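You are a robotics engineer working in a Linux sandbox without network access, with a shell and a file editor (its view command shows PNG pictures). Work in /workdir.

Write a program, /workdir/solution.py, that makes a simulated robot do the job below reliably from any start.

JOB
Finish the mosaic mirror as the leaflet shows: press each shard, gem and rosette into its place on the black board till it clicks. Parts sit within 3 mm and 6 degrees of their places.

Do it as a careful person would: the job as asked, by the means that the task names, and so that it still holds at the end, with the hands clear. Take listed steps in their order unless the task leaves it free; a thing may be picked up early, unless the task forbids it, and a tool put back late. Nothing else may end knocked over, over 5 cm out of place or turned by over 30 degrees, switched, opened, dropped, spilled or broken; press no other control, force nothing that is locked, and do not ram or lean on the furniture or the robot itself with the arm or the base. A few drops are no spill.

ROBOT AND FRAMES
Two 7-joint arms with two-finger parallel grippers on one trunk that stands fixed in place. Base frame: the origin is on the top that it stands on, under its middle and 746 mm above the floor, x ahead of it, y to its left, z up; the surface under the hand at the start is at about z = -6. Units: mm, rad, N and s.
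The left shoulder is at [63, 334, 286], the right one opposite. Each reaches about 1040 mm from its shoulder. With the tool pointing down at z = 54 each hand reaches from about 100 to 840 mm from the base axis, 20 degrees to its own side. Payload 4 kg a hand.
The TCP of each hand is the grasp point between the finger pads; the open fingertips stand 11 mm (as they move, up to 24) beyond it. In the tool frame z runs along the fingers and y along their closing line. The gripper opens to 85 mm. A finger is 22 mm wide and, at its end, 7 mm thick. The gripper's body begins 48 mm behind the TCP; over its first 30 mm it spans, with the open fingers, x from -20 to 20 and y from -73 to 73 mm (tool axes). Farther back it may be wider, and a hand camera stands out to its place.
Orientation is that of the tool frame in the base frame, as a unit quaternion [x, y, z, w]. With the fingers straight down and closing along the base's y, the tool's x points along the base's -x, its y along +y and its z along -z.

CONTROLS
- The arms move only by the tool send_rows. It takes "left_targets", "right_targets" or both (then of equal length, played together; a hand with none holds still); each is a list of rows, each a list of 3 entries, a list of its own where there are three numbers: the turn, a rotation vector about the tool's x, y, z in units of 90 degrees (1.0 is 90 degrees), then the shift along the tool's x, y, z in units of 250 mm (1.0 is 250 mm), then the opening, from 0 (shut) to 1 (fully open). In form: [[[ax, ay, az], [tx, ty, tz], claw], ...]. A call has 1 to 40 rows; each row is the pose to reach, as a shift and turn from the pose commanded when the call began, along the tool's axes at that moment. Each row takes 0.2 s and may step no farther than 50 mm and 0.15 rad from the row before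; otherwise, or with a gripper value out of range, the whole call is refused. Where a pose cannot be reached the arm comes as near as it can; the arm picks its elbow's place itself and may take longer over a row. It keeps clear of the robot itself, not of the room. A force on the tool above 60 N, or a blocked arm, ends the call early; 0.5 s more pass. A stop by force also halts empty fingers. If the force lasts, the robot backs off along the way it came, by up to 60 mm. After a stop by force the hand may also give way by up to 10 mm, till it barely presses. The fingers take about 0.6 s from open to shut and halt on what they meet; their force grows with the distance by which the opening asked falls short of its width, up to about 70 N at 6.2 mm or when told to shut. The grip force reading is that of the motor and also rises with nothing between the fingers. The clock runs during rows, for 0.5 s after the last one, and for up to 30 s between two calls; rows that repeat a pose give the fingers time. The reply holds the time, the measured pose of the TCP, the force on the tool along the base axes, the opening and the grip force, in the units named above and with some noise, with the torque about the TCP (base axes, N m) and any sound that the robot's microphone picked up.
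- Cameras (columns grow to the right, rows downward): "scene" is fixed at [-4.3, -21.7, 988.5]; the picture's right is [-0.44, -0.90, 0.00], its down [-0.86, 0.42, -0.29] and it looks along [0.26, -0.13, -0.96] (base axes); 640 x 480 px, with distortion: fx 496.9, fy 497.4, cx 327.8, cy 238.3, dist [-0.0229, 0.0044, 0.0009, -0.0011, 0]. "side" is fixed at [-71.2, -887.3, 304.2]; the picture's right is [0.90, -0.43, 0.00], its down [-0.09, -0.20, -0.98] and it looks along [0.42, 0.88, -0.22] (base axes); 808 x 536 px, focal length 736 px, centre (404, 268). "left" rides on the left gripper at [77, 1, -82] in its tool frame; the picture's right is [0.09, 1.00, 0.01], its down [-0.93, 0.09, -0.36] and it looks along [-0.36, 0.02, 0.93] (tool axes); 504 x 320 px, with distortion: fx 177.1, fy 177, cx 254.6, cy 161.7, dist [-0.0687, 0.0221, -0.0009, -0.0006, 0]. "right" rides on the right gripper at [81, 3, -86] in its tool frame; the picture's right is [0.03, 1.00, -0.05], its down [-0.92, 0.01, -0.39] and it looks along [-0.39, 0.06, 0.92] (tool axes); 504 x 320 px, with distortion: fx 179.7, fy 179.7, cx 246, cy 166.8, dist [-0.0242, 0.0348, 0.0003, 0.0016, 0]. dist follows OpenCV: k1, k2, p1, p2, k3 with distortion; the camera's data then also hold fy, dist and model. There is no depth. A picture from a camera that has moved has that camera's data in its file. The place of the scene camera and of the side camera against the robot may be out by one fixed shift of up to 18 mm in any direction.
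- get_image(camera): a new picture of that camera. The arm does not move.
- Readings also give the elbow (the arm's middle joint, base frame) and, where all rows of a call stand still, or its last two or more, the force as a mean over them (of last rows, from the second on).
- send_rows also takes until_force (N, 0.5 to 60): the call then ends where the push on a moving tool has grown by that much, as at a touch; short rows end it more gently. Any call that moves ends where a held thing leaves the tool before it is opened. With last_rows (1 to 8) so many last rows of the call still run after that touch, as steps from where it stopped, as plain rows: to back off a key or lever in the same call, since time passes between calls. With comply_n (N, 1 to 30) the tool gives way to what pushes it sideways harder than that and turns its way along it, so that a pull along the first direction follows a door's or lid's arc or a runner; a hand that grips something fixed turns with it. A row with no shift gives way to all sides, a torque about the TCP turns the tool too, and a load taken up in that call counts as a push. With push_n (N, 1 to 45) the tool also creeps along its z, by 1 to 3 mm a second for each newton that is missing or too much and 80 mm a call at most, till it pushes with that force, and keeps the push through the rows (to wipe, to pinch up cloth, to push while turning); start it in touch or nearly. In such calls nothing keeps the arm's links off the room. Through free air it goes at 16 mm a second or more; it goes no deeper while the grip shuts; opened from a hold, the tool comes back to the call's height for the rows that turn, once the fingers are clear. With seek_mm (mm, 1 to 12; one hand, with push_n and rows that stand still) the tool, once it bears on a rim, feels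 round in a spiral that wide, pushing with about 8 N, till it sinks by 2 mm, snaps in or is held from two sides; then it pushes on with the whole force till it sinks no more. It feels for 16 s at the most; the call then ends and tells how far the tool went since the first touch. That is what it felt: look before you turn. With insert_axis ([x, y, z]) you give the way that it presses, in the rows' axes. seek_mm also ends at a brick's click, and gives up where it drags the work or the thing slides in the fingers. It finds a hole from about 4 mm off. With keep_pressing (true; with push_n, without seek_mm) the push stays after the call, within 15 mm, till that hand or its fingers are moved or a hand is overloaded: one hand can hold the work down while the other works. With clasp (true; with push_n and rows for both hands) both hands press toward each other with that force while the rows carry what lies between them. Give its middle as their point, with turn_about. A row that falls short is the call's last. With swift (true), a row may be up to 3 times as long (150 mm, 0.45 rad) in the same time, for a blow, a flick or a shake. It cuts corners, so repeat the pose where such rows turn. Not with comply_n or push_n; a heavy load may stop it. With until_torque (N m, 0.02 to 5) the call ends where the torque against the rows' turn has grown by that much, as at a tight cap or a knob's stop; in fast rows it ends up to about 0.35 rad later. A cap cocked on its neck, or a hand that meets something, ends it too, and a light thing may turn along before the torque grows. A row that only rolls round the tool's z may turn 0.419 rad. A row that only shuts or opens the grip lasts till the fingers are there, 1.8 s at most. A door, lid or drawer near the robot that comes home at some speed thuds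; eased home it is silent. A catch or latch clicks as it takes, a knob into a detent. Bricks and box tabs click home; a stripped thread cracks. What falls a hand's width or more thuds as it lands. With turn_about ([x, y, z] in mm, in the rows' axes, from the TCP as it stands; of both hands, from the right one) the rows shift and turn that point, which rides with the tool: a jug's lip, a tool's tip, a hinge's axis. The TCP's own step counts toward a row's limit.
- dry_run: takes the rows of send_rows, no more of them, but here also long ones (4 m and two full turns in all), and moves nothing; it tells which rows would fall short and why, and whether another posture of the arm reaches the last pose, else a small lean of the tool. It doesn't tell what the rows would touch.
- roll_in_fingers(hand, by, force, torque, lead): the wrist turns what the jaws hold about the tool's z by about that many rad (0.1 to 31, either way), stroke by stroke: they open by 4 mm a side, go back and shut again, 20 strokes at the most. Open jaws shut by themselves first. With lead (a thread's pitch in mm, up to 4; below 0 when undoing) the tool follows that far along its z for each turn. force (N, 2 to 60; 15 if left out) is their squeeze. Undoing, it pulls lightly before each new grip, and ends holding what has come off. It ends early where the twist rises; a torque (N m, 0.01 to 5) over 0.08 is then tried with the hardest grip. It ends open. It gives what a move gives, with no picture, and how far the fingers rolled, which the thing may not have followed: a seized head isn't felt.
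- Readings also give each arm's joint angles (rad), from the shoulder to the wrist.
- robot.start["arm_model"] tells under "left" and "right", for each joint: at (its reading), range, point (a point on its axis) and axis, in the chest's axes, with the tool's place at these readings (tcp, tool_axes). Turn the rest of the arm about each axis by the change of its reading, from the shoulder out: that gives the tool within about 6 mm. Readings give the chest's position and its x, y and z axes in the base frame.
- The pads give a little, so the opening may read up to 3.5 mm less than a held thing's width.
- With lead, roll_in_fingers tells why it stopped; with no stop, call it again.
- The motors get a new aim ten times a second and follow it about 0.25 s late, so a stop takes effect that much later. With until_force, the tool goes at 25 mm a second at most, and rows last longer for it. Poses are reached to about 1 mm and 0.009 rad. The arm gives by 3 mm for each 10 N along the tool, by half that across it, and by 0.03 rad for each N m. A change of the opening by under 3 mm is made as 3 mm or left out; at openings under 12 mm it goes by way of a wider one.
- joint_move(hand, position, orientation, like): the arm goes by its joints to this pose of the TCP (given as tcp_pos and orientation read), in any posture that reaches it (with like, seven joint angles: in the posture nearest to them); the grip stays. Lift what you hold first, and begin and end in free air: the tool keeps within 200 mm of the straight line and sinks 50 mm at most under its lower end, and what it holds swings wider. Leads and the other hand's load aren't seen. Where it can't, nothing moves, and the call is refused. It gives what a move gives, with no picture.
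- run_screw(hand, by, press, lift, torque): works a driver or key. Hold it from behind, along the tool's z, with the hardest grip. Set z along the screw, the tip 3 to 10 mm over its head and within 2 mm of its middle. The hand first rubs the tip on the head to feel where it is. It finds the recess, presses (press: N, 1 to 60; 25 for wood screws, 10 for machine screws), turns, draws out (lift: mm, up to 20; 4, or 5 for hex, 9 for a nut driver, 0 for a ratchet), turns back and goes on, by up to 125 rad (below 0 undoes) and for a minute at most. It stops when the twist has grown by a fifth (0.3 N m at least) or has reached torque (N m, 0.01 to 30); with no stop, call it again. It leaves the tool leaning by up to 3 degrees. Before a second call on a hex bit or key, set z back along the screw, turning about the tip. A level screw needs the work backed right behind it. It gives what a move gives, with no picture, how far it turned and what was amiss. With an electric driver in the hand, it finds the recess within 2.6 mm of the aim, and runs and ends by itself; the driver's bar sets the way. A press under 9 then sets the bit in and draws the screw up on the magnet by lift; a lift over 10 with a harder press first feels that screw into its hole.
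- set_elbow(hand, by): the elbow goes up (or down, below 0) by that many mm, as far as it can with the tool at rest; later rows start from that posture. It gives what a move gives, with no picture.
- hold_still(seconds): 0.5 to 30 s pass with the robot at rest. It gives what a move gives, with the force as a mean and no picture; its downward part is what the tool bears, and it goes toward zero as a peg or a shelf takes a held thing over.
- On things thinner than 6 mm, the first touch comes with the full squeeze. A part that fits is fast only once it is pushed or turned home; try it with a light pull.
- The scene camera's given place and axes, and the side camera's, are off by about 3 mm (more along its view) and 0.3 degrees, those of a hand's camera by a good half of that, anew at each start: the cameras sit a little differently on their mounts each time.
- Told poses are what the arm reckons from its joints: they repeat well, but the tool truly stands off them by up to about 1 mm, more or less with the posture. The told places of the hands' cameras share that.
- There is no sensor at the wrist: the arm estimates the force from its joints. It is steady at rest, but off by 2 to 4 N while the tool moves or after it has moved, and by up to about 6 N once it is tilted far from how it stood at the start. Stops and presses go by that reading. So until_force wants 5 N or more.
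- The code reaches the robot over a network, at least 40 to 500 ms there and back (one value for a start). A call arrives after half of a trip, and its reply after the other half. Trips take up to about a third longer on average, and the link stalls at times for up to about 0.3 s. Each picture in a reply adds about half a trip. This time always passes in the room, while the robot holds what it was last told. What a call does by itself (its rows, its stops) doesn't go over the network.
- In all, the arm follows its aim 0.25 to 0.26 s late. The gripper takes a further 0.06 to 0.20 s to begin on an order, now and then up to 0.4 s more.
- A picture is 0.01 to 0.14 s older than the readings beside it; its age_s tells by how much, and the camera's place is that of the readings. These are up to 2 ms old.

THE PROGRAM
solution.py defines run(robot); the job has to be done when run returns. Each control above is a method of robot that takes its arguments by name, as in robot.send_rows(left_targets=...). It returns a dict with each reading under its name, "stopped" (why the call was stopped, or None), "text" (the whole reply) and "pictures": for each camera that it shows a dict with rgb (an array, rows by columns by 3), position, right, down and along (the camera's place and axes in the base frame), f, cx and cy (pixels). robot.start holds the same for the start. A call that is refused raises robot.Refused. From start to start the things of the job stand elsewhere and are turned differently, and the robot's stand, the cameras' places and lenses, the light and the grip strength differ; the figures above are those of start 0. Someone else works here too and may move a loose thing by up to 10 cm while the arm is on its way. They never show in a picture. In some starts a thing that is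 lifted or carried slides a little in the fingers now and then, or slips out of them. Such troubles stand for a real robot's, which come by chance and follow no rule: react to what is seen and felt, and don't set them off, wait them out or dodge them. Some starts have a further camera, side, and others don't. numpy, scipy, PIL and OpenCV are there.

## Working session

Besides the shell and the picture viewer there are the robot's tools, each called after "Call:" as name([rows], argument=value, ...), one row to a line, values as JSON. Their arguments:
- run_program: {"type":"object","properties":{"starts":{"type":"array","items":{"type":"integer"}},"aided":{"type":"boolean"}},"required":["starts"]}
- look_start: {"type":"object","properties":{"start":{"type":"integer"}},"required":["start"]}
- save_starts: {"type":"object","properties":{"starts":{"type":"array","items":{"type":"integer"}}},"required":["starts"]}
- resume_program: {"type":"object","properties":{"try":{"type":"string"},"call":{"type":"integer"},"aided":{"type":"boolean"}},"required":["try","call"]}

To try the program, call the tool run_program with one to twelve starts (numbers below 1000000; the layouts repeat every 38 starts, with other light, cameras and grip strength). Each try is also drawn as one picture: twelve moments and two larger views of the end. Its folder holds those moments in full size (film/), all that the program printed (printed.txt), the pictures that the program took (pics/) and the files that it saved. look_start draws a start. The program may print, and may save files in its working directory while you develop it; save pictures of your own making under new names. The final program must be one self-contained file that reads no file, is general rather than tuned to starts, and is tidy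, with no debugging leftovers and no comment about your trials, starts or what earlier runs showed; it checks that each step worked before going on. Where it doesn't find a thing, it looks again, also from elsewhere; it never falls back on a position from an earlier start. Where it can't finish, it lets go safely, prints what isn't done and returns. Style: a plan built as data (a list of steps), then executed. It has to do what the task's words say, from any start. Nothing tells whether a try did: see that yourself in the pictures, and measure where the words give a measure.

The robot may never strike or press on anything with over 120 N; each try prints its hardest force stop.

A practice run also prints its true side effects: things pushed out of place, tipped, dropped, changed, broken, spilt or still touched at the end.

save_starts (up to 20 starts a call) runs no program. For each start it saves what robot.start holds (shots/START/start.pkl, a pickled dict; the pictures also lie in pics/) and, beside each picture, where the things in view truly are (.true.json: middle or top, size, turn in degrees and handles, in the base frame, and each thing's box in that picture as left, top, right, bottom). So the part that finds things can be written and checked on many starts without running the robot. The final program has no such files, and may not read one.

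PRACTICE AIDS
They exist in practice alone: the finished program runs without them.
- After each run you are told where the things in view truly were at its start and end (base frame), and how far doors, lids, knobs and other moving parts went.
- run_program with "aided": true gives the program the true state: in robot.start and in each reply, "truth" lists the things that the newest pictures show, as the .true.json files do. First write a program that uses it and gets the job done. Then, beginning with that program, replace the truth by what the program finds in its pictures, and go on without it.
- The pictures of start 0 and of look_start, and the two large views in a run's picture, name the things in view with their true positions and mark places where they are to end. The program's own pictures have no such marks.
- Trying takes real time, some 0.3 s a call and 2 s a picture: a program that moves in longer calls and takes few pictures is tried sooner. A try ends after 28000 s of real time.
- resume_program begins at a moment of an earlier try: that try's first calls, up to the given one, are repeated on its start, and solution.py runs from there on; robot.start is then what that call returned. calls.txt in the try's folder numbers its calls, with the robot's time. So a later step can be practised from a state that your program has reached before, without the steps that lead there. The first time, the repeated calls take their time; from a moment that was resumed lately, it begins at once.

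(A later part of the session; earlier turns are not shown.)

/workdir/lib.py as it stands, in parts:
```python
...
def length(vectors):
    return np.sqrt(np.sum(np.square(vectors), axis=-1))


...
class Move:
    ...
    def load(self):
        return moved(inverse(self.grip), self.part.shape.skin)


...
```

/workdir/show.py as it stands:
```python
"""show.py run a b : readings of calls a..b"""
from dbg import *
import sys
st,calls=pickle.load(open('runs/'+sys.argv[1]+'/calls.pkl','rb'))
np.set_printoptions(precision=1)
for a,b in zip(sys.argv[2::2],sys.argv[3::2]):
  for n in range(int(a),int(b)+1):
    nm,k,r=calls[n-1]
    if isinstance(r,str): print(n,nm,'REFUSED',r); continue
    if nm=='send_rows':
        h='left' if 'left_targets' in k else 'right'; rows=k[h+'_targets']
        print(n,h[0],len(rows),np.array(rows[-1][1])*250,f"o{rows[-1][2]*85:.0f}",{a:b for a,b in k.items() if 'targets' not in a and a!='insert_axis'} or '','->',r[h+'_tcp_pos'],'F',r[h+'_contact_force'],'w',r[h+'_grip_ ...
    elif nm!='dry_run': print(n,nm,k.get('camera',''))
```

View /workdir/v/o.png

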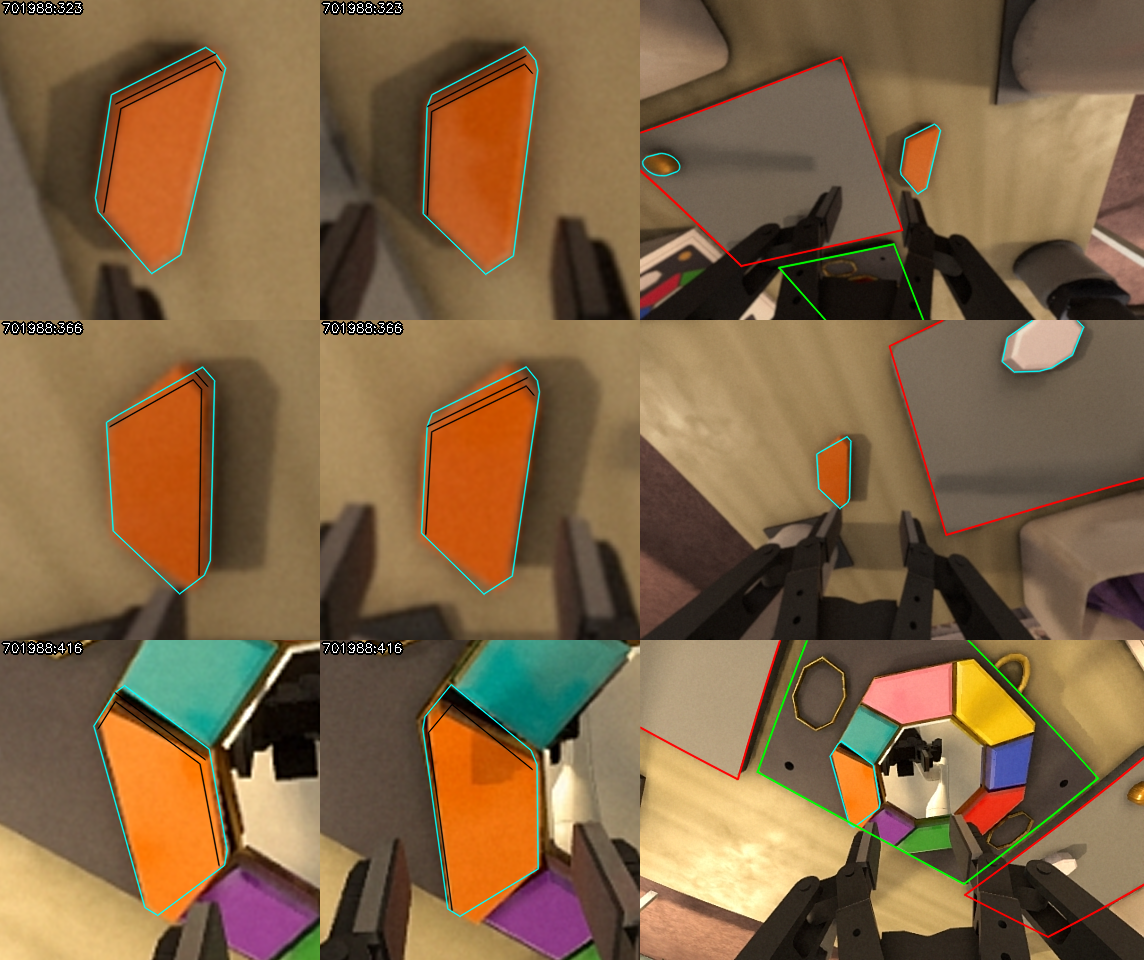

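```bash
cd /workdir; cat stops.py; python stops.py 025 | cut -c1-260; cat src/d_board.py | sed -n 1,70p
```

```text
"""stops.py run : calls stopped by overload, big elbow swings"""
from dbg import *
import sys
for d in sorted(x for a in sys.argv[1:] for x in glob.glob('runs/'+a+'*')):
    st,calls=pickle.load(open(d+'/calls.pkl','rb')); last=st
    for n,(nm,k,r) in enumerate(calls,1):
        if isinstance(r,str) or nm!='send_rows': continue
        h='left' if 'left_targets' in k else 'right'
        if r['stopped'] and 'until_force' not in k: print(d[5:],n,{a:b for a,b in k.items() if 'targets' not in a and a!='insert_axis'},r[h+'_tcp_pos'],r['stopped'][:130])
        if r[h+'_elbow'][2]<400: print(d[5:],n,'elbow',r[h+'_elbow'],r[h+'_tcp_pos'])
025_start701988 119 {} [366.6, 106.8, 66.3] stopped in row 15 (right hand): the held thing left the tool; the commanded pose is now the measured one
025_start701988 238 elbow [459.0, 435.2, 367.2] [207.1, -22.2, 62.2]
025_start701988 239 elbow [466.2, 426.1, 340.9] [207.2, -22.4, 22.9]
025_start701988 240 elbow [466.2, 426.1, 340.9] [207.2, -22.4, 22.9]
025_start701988 241 elbow [459.9, 431.9, 367.9] [206.9, -22.4, 58.1]
025_start701988 328 {} [205.1, -235.9, 66.9] stopped in row 4 (left hand): the held thing left the tool; the commanded pose is now the measured one
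025_start701988 1340 {} [270.0, 77.0, 50.0] stopped in row 5 (right hand): the force on the tool passed its limit at 88 N (the readings are from after the stop); the commande
025_start701988 1538 {} [270.9, 72.6, 50.0] stopped in row 3 (right hand): the force on the tool passed its limit at 90 N (the readings are from after the stop); the commande
025_start701988 2021 {} [247.7, 46.7, 47.7] stopped in row 4 (right hand): the held thing left the tool; the commanded pose is now the measured one


# ---------------------------------------------------------------- the board

RIM_OUTLINES = [polygon(RING_APOTHEM, 8)] + [grown(np.array(GEM), RIM_GAP)[::-1, ::-1] + (x, 0) for x in (-GEM_X, GEM_X)]


class Board:
    """The board's pose and size, and the parts that sit in it, as (shape, seat) pairs."""
    HOLES = at_height(rectangle(2 * HOLE_X, 2 * HOLE_Y), 0)
    RIMS = along_lines([line for outline in RIM_OUTLINES for line in sides(outline)], 5.0, 3.0)
    DIVIDERS = along_lines([sides(grown(np.array(cell), RIM_GAP))[1] for cell in SHARDS.values()], 5.0, 7.0)

    def __init__(self, pose, scale, seated=()):
        self.pose, self.scale, self.seated = pose, scale, list(seated)

    @property
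    def sized(self):
        return self.pose @ np.diag([self.scale] * 3 + [1])

    @property
    def holes(self):
        return moved(self.sized, self.HOLES)

    @property
    def table(self):
        return self.pose[2, 3] - BOARD_SIZE[2] * self.scale

    @property
    def row(self):
        """The frame on the table under the board whose y runs along the row of trays."""
        return shift(*self.pose[:2, 3], self.table) @ turn(z=wrapped(4 * yaw_of(self.pose)) / 4)

    def mosaic(self):
        return [placed(shape.solid, self.pose @ seat) for shape, seat in self.seated]

    def solids(self):
        layers = [(rectangle(*BOARD_SIZE[:2]), 0), (polygon(MIRROR_APOTHEM, 8), MIRROR_HEIGHT)]
        layers += [(grown(outline, 1), RIM_HEIGHT) for outline in RIM_OUTLINES]
        layers.append((rectangle(36, 30) + (0, BOARD_SIZE[1] / 2 + 9), 0))
        return [placed(prism(outline * self.scale, -50, z * self.scale), self.pose) for outline, z in layers] + self.mosaic()

    @classmethod
    def search(cls, view):
        """The board that best explains the thin bright lines on a dark ground in this view."""
        grid, z = Plan2D((60, -520), (640, 520), 2.0), 12.0
        colours, seen = grid.picture(view, z)
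        light = np.log(colours[..., :2].mean(-1) + 10)
        ground = cv2.morphologyEx(light, cv2.MORPH_OPEN, np.ones((5, 5), np.uint8))
        dark = np.clip((np.median(ground[seen]) - ground) / 0.3, 0, 1)
        lines = cv2.GaussianBlur((np.minimum(light - ground, 0.4) * dark * seen).astype(np.float32), (0, 0), 1.2)
        lines -= cv2.GaussianBlur(lines, (0, 0), 4)
        points = np.vstack([cls.RIMS[0], cls.DIVIDERS[0]])[::2]
        options = []
        for scale, yaw in itertools.product(np.arange(0.86, 1.08, 0.03), np.radians(np.arange(0, 360, 4))):
            sums = grid.sums(lines, scale * points @ turn(z=yaw)[:2, :2].T)
            options.append((sums.max(), *grid.points.reshape(-1, 2)[sums.argmax()], yaw, scale))
        _, x, y, yaw, scale = max(options)
        return cls(shift(x, y, z - 2) @ turn(z=yaw), scale)

    def rim_marks(self, view, rims, reach, solids=()):
        points, directions = at_height(rims[0], RIM_HEIGHT * 0.6), at_height(rims[1], 0)
        seen = view.sees(moved(self.sized, points), solids, margin=3.0, border=6)
        if not seen.any():
            return Marks()
        points, world = points[seen], moved(self.sized, points[seen])
        offsets = np.arange(-2 * reach - 7, 2 * reach + 7.1, 0.5)
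        colours, gradients = view.profiles(world, directions[seen] @ self.pose[:3, :3].T, offsets)
        warm = 0.3 * colours[..., 0] + 0.7 * colours[..., 1]
        gold = (warm - colours[..., 2]) / (warm + colours[..., 2] + 12)
```

```bash
cd /workdir; python show.py 025_start701988 1336 1342 | cut -c1-170; python show.py 025_start701988 1533 1540 | cut -c1-170; python stops.py 019 | grep force | cut -c1-200; cat > t51.py <<'E'
from dbg import *
import os
K=[]
for d in sorted(glob.glob('runs/02[0-5]*')):
    st,calls=pickle.load(open(d+'/calls.pkl','rb')); prev=None
    for n,(nm,k,r) in enumerate(calls,1):
        if nm!='send_rows' or isinstance(r,str): continue
        h='left' if 'left_targets' in k else 'right'
        if prev and prev[0]==h and r[h+'_contact_force'][2]>25 and not r.get('heard') and len(k)==1:
            dz=length(np.array(k[h+'_targets'][-1][1]))*250; dF=r[h+'_contact_force'][2]-prev[1][h+'_contact_force'][2]
            if dz>5: K.append((round(dF/dz,1),r[h+'_contact_force'][2],d[5:],n))
        prev=h,r
print(len(K),np.percentile([k[0] for k in K],[5,50,90,99]),sorted(K)[::-1][:8])
E
python t51.py
```

```text
1336 r 6 [ 1.8  0.3 -0. ] o0  -> [267.5, 74.0, 76.8] F [2.4, 0.5, -1.4] w 0.0 55.8  
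1337 r 2 [-0.1 -0.7 15.3] o0  -> [266.9, 74.6, 61.0] F [1.3, 0.0, -0.1] w 0.0 56.2  
1338 r 5 [-0.2  0.2 19.5] o0 {'until_force': 5} -> [266.9, 75.3, 55.4] F [1.4, 0.4, 0.5] w 0.0 57.1 stopped in row 4 (right hand): the force on the tool changed by as muc
1339 r 5 [ 0.1  0.  10. ] o0  -> [268.2, 75.3, 53.9] F [0.3, -3.0, 19.1] w 0.0 68.1  
1340 r 5 [-0.4  0.1 10. ] o0  -> [270.0, 77.0, 50.0] F [1.7, 0.6, -1.2] w 0.0 57.2 stopped in row 5 (right hand): the force on the tool passed its limit  
1341 r 2 [0. 0. 0.] o0  -> [269.9, 77.2, 50.9] F [1.7, 0.5, -1.3] w 0.0 56.9  
1342 r 3 [  0.   -0.1 -35. ] o48  -> [269.9, 77.9, 86.3] F [2.5, 0.1, 0.3] w 48.4 0.0  
1533 r 6 [ 1.6 -1.4  0.3] o0  -> [264.1, 69.3, 76.6] F [1.2, 0.0, -1.2] w 0.0 59.0  
1534 r 2 [-1.   0.1 15.1] o0  -> [263.3, 67.7, 61.5] F [1.1, 0.1, -0.4] w 0.0 59.5  
1535 r 6 [ 0.8 -0.  20. ] o0 {'until_force': 5} -> [264.0, 68.2, 55.9] F [1.6, 2.1, 0.2] w 0.0 59.1 stopped in row 4 (right hand): the force on the tool changed by as muc
1536 r 5 [ 0.3 -0.1 10. ] o0  -> [265.9, 68.9, 55.3] F [2.3, -2.7, 17.8] w 0.0 67.7  
1537 r 5 [-0.2  0.3 10. ] o0  -> [267.0, 68.9, 54.7] F [1.6, -6.8, 38.8] w 0.0 67.5  
1538 r 3 [-0.7  0.5  5.3] o0  -> [270.9, 72.6, 50.0] F [1.3, 1.5, -1.9] w 0.0 59.3 stopped in row 3 (right hand): the force on the tool passed its limit  
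1539 r 2 [0. 0. 0.] o0  -> [270.6, 73.1, 51.0] F [0.1, 0.6, -0.9] w 0.0 59.6  
1540 r 3 [  0.4  -0.  -35. ] o48  -> [270.6, 73.1, 86.1] F [1.3, 1.1, 0.0] w 48.4 0.0  
019_start947735 264 {} [276.2, -121.4, 38.0] stopped in row 3 (right hand): the force on the tool passed its limit at 60 N (the readings are from after the stop); the commande
146 [1.12 2.   2.75 3.21] [(np.float64(3.4), 34.8, '020_start588219', 292), (np.float64(3.3), 34.6, '021_start607683', 277), (np.float64(3.1), 32.2, '024_start699314', 276), (np.float64(3.0), 48.3, '020_start472893', 248), (np.float64(3.0), 30.2, '021_start756571', 224), (np.float64(2.9), 30.4, '021_start35480', 311), (np.float64(2.9), 30.3, '024_start129691', 303), (np.float64(2.9), 29.2, '024_start542287', 286)]
```

```bash
cd /workdir; ls; wc -l src/*; cat build.sh
```

```text
ba.py
benches.pkl
brief.py
build.sh
cam.py
cands.pkl
dbg.py
exp.py
exp2.py
exp_drop.py
exp_push.py
feats.pkl
fix.pkl
geo.py
geo2.py
geo3.py
hooks.py
insp.py
leaf.py
lib.py
mkev.py
o1.txt
o2.txt
odd.py
pics
rep.py
replay.py
ros.py
roses.pkl
roses2.pkl
runs
segs.pkl
shots
show.py
solution.py
src
start0
stops.py
strays.pkl
t1.py
t10.py
t11.py
t12.py
t13.py
t14.py
t15.py
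t16.py
t17.py
t18.py
t19.py
t2.py
t20.py
t21.py
t22.py
t23.py
t24.py
t25.py
t26.py
t27.py
t28.py
t29.py
t3.py
t30.py
t31.py
t32.py
t33.py
t34.py
t35.py
t36.py
t37.py
t38.py
t39.py
t4.py
t40.py
t41.py
t42.py
t43.py
t44.py
t45.py
t46.py
t47.py
t48.py
t49.py
t5.py
t50.py
t51.py
t6.py
t7.py
t8.py
t9.py
tail_dbg.py
tr.py
undefined.py
v
v3.pkl
   274 src/a_kit.py
   166 src/b_view.py
   229 src/c_parts.py
   145 src/d_board.py
   249 src/e_room.py
   300 src/f_arm.py
   261 src/g_plan.py
   352 src/h_job.py
  1976 total
cd /workdir; cat src/[a-z]_*.py > lib.py
if [ "$1" = final ]; then grep -v '# DBG' lib.py > solution.py; else cat lib.py hooks.py tail_dbg.py > solution.py; fi
```

```bash
cd /workdir; cat src/a_kit.py src/b_view.py
```

```text
"""Finishes the mosaic mirror: finds the board and the parts, then presses each part home in the leaflet's order.

Lengths are in mm and angles in rad. A pose is a 4 x 4 matrix. A solid is a convex body, given by its planes:
rows [nx, ny, nz, d] with n . x + d <= 0 inside.
"""
import heapq
import itertools
import re
from collections import Counter
from contextlib import suppress
from dataclasses import dataclass, field, replace

import cv2
import numpy as np
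from scipy.optimize import linear_sum_assignment, linprog
from scipy.spatial.transform import Rotation

# ---------------------------------------------------------------- the kit, at its nominal size

# The board's frame lies on its face, in the middle of the mirror, with y toward the hanger.
SHARDS = {
    "yellow": [(-21.8, 55.9), (21.6, 55.9), (43.3, 86.7), (38.1, 91.9), (-38.1, 91.9), (-46.6, 83.3)],
    "blue": [(24.7, 54.4), (54.1, 24.9), (78.7, 51.2), (45.7, 84.2)],
    "red": [(55.9, 21.9), (55.9, -21.7), (84.6, -45.3), (91.9, -38.1), (91.9, 38.1), (81.1, 48.9)],
    "green": [(54.3, -24.8), (24.0, -55.1), (19.9, -91.9), (38.1, -91.9), (82.2, -47.7)],
    "purple": [(20.5, -55.9), (-21.1, -55.9), (-28.4, -91.9), (16.5, -91.9)],
    "orange": [(-24.3, -54.8), (-55.0, -24.1), (-91.9, -23.8), (-91.9, -38.1), (-38.1, -91.9), (-31.8, -91.9)],
    "teal": [(-55.9, -20.7), (-55.9, 20.5), (-91.9, 15.7), (-91.9, -20.4)],
    "pink": [(-55.1, 24.0), (-24.8, 54.2), (-49.0, 80.9), (-91.9, 38.1), (-91.9, 19.1)],
}
GEM = [(-11.6, -17), (11.6, -17), (25.2, -8.7), (25.2, 8.7), (11.6, 17), (-11.6, 17), (-25.2, 8.7), (-25.2, -8.7)]
ROSETTE_PROFILE = [(11.8, 0.0), (12.7, 1.0), (12.7, 10.0), (11.0, 12.8), (6.5, 14.5)]
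ROSETTE_TILTS = (0.0, 0.77, np.pi / 2, np.pi)  # out of a hole: on its pin, on pin and rim, on its side, on its face
PETALS, PIN_RADIUS, PIN_LENGTH = 12, 3.7, 8.4
PART_HEIGHT, BEVEL, CHAMFER = 16.0, 1.8, 2.0
BOARD_SIZE = (306.0, 208.0, 14.0)
TRAY_SIZE = (292.0, 233.3, 12.4)
MIRROR_APOTHEM, MIRROR_HEIGHT = 55.2, 4.9
RING_APOTHEM, RIM_HEIGHT, RIM_GAP = 93.6, 3.5, 1.7
GEM_X, HOLE_X, HOLE_Y, HOLE_RADIUS = 126.0, 126.0, 77.0, 4.4
HUES = {"red": 0, "orange": 26, "yellow": 56, "green": 112, "teal": 180, "blue": 232, "purple": 270,
        "pink": 340, "rosette": 44}


# ---------------------------------------------------------------- geometry

def pose_of(rotation, position):
    pose = np.eye(4)
    pose[:3, :3], pose[:3, 3] = rotation, position
    return pose


def shift(x=0.0, y=0.0, z=0.0):
    return pose_of(np.eye(3), (x, y, z))


def turn(x=0.0, y=0.0, z=0.0):
    """The pose that turns by this rotation vector."""
    return pose_of(cv2.Rodrigues(np.array([x, y, z], float))[0], 0.0)


def twist(motion):
    """The pose for a shift and a rotation vector."""
    return shift(*motion[:3]) @ turn(*motion[3:])


def untwist(pose):
    return np.concatenate([pose[:3, 3], Rotation.from_matrix(pose[:3, :3]).as_rotvec()])


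def inverse(pose):
    return pose_of(pose[:3, :3].T, -pose[:3, :3].T @ pose[:3, 3])


def moved(pose, points):
    return np.asarray(points, float) @ pose[:3, :3].T + pose[:3, 3]


def yaw_of(pose):
    return np.arctan2(pose[1, 0], pose[0, 0])


def tilt_of(pose):
    return np.arccos(np.clip(pose[2, 2], -1, 1))


def level_axes(pose):
    """The frame that has this pose's y axis, and whose z axis points up as far as it can."""
    x = unit(np.cross(pose[:3, 1], (0, 0, 1)))
    return pose_of(np.column_stack([x, pose[:3, 1], np.cross(x, pose[:3, 1])]), pose[:3, 3])


def wrapped(angle):
    return (angle + np.pi) % (2 * np.pi) - np.pi


def length(vectors):
    return np.sqrt(np.sum(np.square(vectors), axis=-1))


def unit(vectors):
    return vectors / np.maximum(length(vectors), 1e-9)[..., None]


def heading(angles):
    return np.stack([np.cos(angles), np.sin(angles)], -1)


def at_height(points, z):
    points = np.asarray(points, float)
    return np.concatenate([points, np.full(points.shape[:-1] + (1,), z)], -1)


def polygon(apothem, corners):
    return heading((np.arange(corners) + 0.5) * 2 * np.pi / corners) * apothem / np.cos(np.pi / corners)


def rectangle(size_x, size_y):
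    return np.array([(-1, -1), (1, -1), (1, 1), (-1, 1)]) * (size_x / 2, size_y / 2)


def side_normals(outline):
    """The outward normals of a counter-clockwise outline."""
    return unit(np.roll(outline, -1, 0) - outline)[:, ::-1] * (1, -1)


def grown(outline, by):
    after = side_normals(outline)
    before = np.roll(after, 1, 0)
    return outline + by * (before + after) / (1 + np.sum(before * after, 1))[:, None]


def sides(outline):
    return list(zip(outline, np.roll(outline, -1, 0)))


def along_lines(lines, spacing, margin=0.0):
    """Points spread along line segments, and the segments' directions there."""
    points, directions = [], []
    for a, b in lines:
        span = length(b - a)
        count = max(1, int(round((span - 2 * margin) / spacing)))
        steps = margin + (np.arange(count) + 0.5) / count * (span - 2 * margin)
        points.append(a + steps[:, None] * (b - a) / span)
        directions.append(np.tile((b - a) / span, (count, 1)))
    return np.concatenate(points), np.concatenate(directions)


def prism(outline, low, high):
    normals = side_normals(outline)
    walls = np.column_stack([normals, np.zeros(len(normals)), -np.sum(normals * outline, 1)])
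    return np.vstack([walls, (0, 0, -1, low), (0, 0, 1, -high)])


def box(low, high):
    return np.vstack([np.column_stack([-np.eye(3), low]), np.column_stack([np.eye(3), np.negative(high)])])


def placed(solid, pose):
    return solid @ inverse(pose)


def gap_to(solid, points):
    """About how far points are from a solid; negative inside."""
    return np.max(points @ solid[:, :3].T + solid[:, 3], axis=-1)


def gap_to_any(solids, points, most=25.0):
    """How far each point is from the nearest of the solids, up to some distance."""
    flat = points.reshape(-1, 3).T
    gaps = np.full(flat.shape[1], most)
    low, high = flat.min(1), flat.max(1)
    for solid in solids:
        if np.max(np.minimum(solid[:, :3] * low, solid[:, :3] * high).sum(1) + solid[:, 3]) < most:
            near = np.flatnonzero(solid[-1, :3] @ flat + solid[-1, 3] < most)
            gaps[near] = np.minimum(gaps[near], np.max(solid[:, :3] @ flat[:, near] + solid[:, 3:], axis=0))
    return gaps.reshape(points.shape[:-1])


def hidden_by(solids, eye, points, margin):
    """Which points have one of the solids, grown by the margin, between them and the eye."""
    hidden = np.zeros(points.shape[:-1], bool)
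    for solid in solids:
        start = solid[:, :3] @ eye + solid[:, 3] - margin
        rate = (points - eye) @ solid[:, :3].T
        rate[rate == 0] = 1e-9
        crossing = -start / rate
        hidden |= np.where(rate < 0, crossing, 0).max(-1) < np.where(rate > 0, crossing, 1).min(-1)
    return hidden


class Shape:
    """A kind of part. Its frame lies on its underside; the fingers close along y."""

    def __init__(self, kind, scale):
        self.kind, self.scale = kind, scale
        if kind == "rosette":
            rings = [(polygon(radius, 32), z) for radius, z in ROSETTE_PROFILE]
            seats = [shift(x, y) for y in (HOLE_Y, -HOLE_Y) for x in (-HOLE_X, HOLE_X)]
            folds = PETALS
        else:
            if kind == "gem":
                outline, folds = np.array(GEM), 2
                seats = [shift(x) @ turn(z=np.pi / 2) for x in (-GEM_X, GEM_X)]
            else:
                cell, folds = np.array(SHARDS[kind]), 1
                inner = cell[1] - cell[0]
                angle = round(np.arctan2(inner[1], inner[0]) / (np.pi / 4)) * np.pi / 4
                seats = [shift(*cell[:2].mean(0)) @ turn(z=angle) @ shift(y=18.0)]
                outline = moved(inverse(seats[0]), at_height(cell, 0))[:, :2]
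            rings = [(grown(outline, -CHAMFER), 0.0), (outline, CHAMFER), (outline, PART_HEIGHT - BEVEL),
                     (grown(outline, -BEVEL), PART_HEIGHT)]
        self.seats = [pose_of(seat[:3, :3], seat[:3, 3] * scale) for seat in seats]
        self.symmetries = [turn(z=2 * np.pi * k / folds) for k in range(folds)]
        self.rings = np.array([at_height(ring, z) for ring, z in rings]) * scale
        self.vertices = self.rings.reshape(-1, 3)
        self.outline = self.rings[1, :, :2]
        self.width = np.ptp(self.outline[:, 1])
        self.wall, self.height = self.rings[2, 0, 2], self.rings[-1, 0, 2]
        moments = cv2.moments(self.outline.astype(np.float32))
        self.middle = np.array([moments["m10"] / moments["m00"], moments["m01"] / moments["m00"], self.height / 2])
        self.radius = length(self.outline).max()
        self.solid = prism(self.outline, 0, self.height)
        self.pin = PIN_LENGTH * scale if kind == "rosette" else 0.0
        self.pin_vertices = np.vstack([at_height(polygon(PIN_RADIUS * scale, 12), z) for z in (0, -self.pin)])
        self.pin_solid = prism(polygon(PIN_RADIUS * scale, 12), -self.pin, 0)
        more = self.pin_vertices if self.pin else along_lines(sides(self.rings[0]) + sides(self.rings[-1]), 3.0)[0]
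        self.skin = np.vstack([self.vertices, more])
        tilts = [turn(y=tilt) for tilt in (ROSETTE_TILTS if self.pin else [0.0])]
        self.rests = [shift(z=-moved(tilt, self.skin)[:, 2].min()) @ tilt for tilt in tilts]

    def alike(self, pose, other, distance, angle):
        """Whether two poses of this part are the same, within a distance and an angle."""
        off = inverse(pose) @ other
        likeness = max(np.trace((off @ symmetry)[:3, :3]) for symmetry in self.symmetries)
        return length(off[:3, 3]) < distance and likeness > 1 + 2 * np.cos(angle)

    def creases(self, eye):
        """The edges between two faces that both look at the eye, which is given in the part's frame."""
        if self.pin:
            return []
        foot, shoulder, top = self.rings[1:]
        outward = at_height(side_normals(self.outline), 0)
        wall = np.sum(outward * unit(eye - shoulder), 1) > 0.2
        bevel = np.sum(unit(outward + (0, 0, 1)) * unit(eye - shoulder), 1) > 0.5
        upward = unit(eye - self.middle)[2]
        lines = []
        for i in range(len(foot)):
            j = (i + 1) % len(foot)
            options = [(wall[i] and wall[j], foot[j], shoulder[j]), (wall[i] and bevel[i], shoulder[i], shoulder[j]),
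                       (bevel[i] and upward > 0.2, top[i], top[j]), (wall[i] and upward < -0.2, foot[i], foot[j])]
            lines += [(a, b) for seen, a, b in options if seen]
        return lines


# ---------------------------------------------------------------- the hand's shape

FULL_OPENING = 85.0


def tip_depth(opening):
    """How far the fingertips stand beyond the TCP: they swing on links."""
    return np.sqrt(57.15 ** 2 - (opening / 2 - 5.1) ** 2) - 32.6


def gripper_boxes(opening):
    """Four boxes for the fingertips, four for the links and two for the palm: (low, high) in the tool's frame."""
    half, tip = opening / 2, tip_depth(opening)
    one_side = [((-11, half, tip - 38), (11, half + 7.5, tip)),
                ((-8, half + 7, tip - 40), (8, half + 14, tip - 12)),
                ((-14, half, tip - 52), (14, half + 28, tip - 38)),
                ((-20, 0.7 * half, -78), (20, half + 33, tip - 50))]
    fingers = [((x0, a, z0), (x1, b, z1)) for (x0, y0, z0), (x1, y1, z1) in one_side for a, b in ((y0, y1), (-y1, -y0))]
    return fingers + [((-20, -67, -110), (20, 67, -48)), ((-38, -43, -150), (38, 43, -70))]


# ---------------------------------------------------------------- pictures

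@dataclass(eq=False)
class Camera:
    """What is learnt about a camera: the twist from its told pose to its true one, and how it shows grey."""
    leeway: tuple
    mount: np.ndarray = field(default_factory=lambda: np.zeros(6))
    grey: np.ndarray = field(default_factory=lambda: np.ones(3))


class View:
    """A picture with its camera's data. The blockers are solids that may stand in front of what is looked for."""

    def __init__(self, picture, camera, blockers=()):
        self.rgb = np.asarray(picture["rgb"], np.float32)
        u, _, v = np.linalg.svd(np.array([picture["right"], picture["down"], picture["along"]], float).T)
        self.told = pose_of(u @ v, picture["position"])
        self.camera, self.blockers = camera, list(blockers)
        self.focal = np.array([picture["f"], picture.get("fy", picture["f"])], float)
        self.centre = np.array([picture["cx"], picture["cy"]], float) - 0.5
        self.dist = np.array(picture.get("dist", np.zeros(5)), float)
        self.size = np.array(self.rgb.shape[1::-1])
        self.widest = 1.2 * length(self.size / 2 / self.focal)

    @property
    def pose(self):
        return self.told @ twist(self.camera.mount)

    @property
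    def eye(self):
        return self.pose[:3, 3]

    def project(self, points):
        local = moved(inverse(self.pose), points)
        flat = local[..., :2] / np.maximum(local[..., 2:], 1.0)
        x, y = flat[..., 0], flat[..., 1]
        r2 = np.minimum(x * x + y * y, self.widest ** 2)
        k1, k2, p1, p2, k3 = self.dist
        gain = 1 + r2 * (k1 + r2 * (k2 + r2 * k3)) + np.clip(2 * (p1 * y + p2 * x), -0.1, 0.1)
        return np.stack([x * gain + p2 * r2, y * gain + p1 * r2], -1) * self.focal + self.centre

    def on_level(self, pixels, z):
        """Where the pixels' rays meet the height z."""
        flat = (np.asarray(pixels, float).reshape(-1, 1, 2) - self.centre) / self.focal
        rays = at_height(cv2.undistortPoints(flat, np.eye(3), self.dist)[:, 0], 1) @ self.pose[:3, :3].T
        return self.eye + rays * (z - self.eye[2]) / np.minimum(rays[:, 2:], -1e-3)

    def gradients(self, points):
        """How the points' pixels move with them: [point, world axis, picture axis]."""
        return (self.project(points[:, None] + 0.1 * np.eye(3)) - self.project(points)[:, None]) / 0.1

    def pixels_per_mm(self, point):
        return self.focal[0] / max(moved(inverse(self.pose), point)[2], 0.5 * length(point - self.eye))

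    def sees(self, points, solids=(), margin=1.0, border=3):
        pixels = self.project(points)
        inside = np.all((pixels > border) & (pixels < self.size - 1 - border), -1)
        inside[inside] = ~hidden_by(self.blockers + list(solids), self.eye, points[inside], margin)
        return inside

    def colours(self, pixels):
        """The colours at a two-dimensional array of pixels."""
        return cv2.remap(self.rgb, pixels.astype(np.float32), None, cv2.INTER_LINEAR, borderMode=cv2.BORDER_REPLICATE)

    def profiles(self, points, directions, offsets):
        """The colours across lines, and the gradients that turn a shift in mm into pixels across them."""
        gradients = self.gradients(points)
        tangents = unit(np.einsum("nw,nwp->np", directions, gradients))
        normals = tangents[:, ::-1] * (1, -1)
        pixels = self.project(points)[:, None] + offsets[:, None] * normals[:, None]
        colours = np.mean([self.colours(pixels + k * tangents[:, None]) for k in (-1, 0, 1)], 0)
        return colours, np.einsum("np,nwp->nw", normals, gradients)


@dataclass
class Marks:
    """Sightings of points of a model: each says that gradient . (the point in the world) = value, in pixels."""
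    points: np.ndarray = field(default_factory=lambda: np.zeros((0, 3)))
    gradients: np.ndarray = field(default_factory=lambda: np.zeros((0, 3)))
    values: np.ndarray = field(default_factory=lambda: np.zeros(0))
    weights: np.ndarray = field(default_factory=lambda: np.zeros(0))

    @staticmethod
    def joined(many):
        many = [Marks(), *many]
        return Marks(*[np.concatenate([getattr(marks, name) for marks in many]) for name in vars(many[0])])

    def misses(self, pose):
        return np.sum(self.gradients * moved(pose, self.points), 1) - self.values

    def slopes(self, pose, frame):
        """How the misses grow as the model moves by a twist in this frame."""
        gradients = self.gradients @ frame[:3, :3]
        return np.hstack([gradients, np.cross(moved(inverse(frame) @ pose, self.points), gradients)])


def chroma(rgb):
    """Colours without their brightness, as points of a plane in which the angle is the hue."""
    share = (rgb + 4) / np.sum(rgb + 4, -1, keepdims=True)
    return share @ np.array([[1, 0], [-0.5, 0.866], [-0.5, -0.866]], np.float32)


def contrast(step, mean):
    """How strong a change of colour is against the colour around it. Shadows count for less than hues."""
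    mean = mean + 8
    bright = np.sum(step * unit(mean), -1)
    hue = np.maximum(np.sum(step * step, -1) - bright ** 2, 0)
    return np.sqrt(0.1 * bright ** 2 + hue) / length(mean)


def peak_offsets(strength, offsets, reach):
    """For each row, the place and the height of the best peak near the middle."""
    inner = strength[:, 1:-1]
    is_peak = (inner >= strength[:, :-2]) & (inner > strength[:, 2:])
    rating = is_peak * inner * np.exp(-0.5 * (offsets[1:-1] / reach) ** 2)
    rows, best = np.arange(len(inner)), rating.argmax(1)
    before, peak, after = (strength[rows, best + k] for k in range(3))
    fine = np.clip(0.5 * (after - before) / np.maximum(2 * peak - before - after, 1e-6), -1, 1)
    return offsets[best + 1] + fine * (offsets[1] - offsets[0]), peak * is_peak[rows, best]


class Plan2D:
    """A level grid over the table, onto which pictures are laid. Rows run along x, columns along y."""

    def __init__(self, low, high, cell, frame=np.eye(4)):
        self.cell, self.frame = cell, frame
        self.points = np.stack(np.meshgrid(*[np.arange(a, b, cell) for a, b in zip(low, high)], indexing="ij"), -1)

    def picture(self, view, z):
        """The view's colours at this height, and where it has any."""
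        points = moved(self.frame, at_height(self.points, z))
        seen = view.sees(points[::3, ::3], margin=4.0, border=6).repeat(3, 0).repeat(3, 1)
        return view.colours(view.project(points)), seen[:len(points), :points.shape[1]]

    def sums(self, values, offsets):
        """For each cell, the mean of the values at these offsets from it."""
        steps = np.round(offsets / self.cell).astype(int)
        pad = np.abs(steps).max()
        padded, (rows, columns) = np.pad(values, pad), values.shape
        total = np.zeros_like(values)
        for i, j in steps + pad:
            total += padded[i:i + rows, j:j + columns]
        return total / len(steps)

    def best_place(self, views, lines, measure, heights, yaws, low, high):
        """The score and the pose, between low and high, at which the views show these lines best.

        The lines run along the axes. The measure rates a laid picture for lines across one axis.
        """
        points, directions = along_lines(np.array(lines, float), 8.0)
        across = [points[np.abs(directions[:, axis]) < 0.5] for axis in (0, 1)]
        allowed = np.all((self.points >= low) & (self.points <= high), -1)
        options = []
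        for z in heights:
            pictures = [self.picture(view, z) for view in views]
            count = sum(seen for _, seen in pictures) + np.float32(0.3)
            maps = [sum(measure(colours, seen, axis) * seen for colours, seen in pictures if seen.any()) / count
                    for axis in (0, 1)]
            for yaw in yaws:
                total = allowed * sum(self.sums(values, some @ turn(z=-yaw)[:2, :2]) * len(some) / len(points)
                                      for values, some in zip(maps, across) if len(some))
                options.append((total.max(), *self.points.reshape(-1, 2)[total.argmax()], z, yaw))
        score, x, y, z, yaw = max(options)
        return score, self.frame @ shift(x, y, z) @ turn(z=yaw)
```

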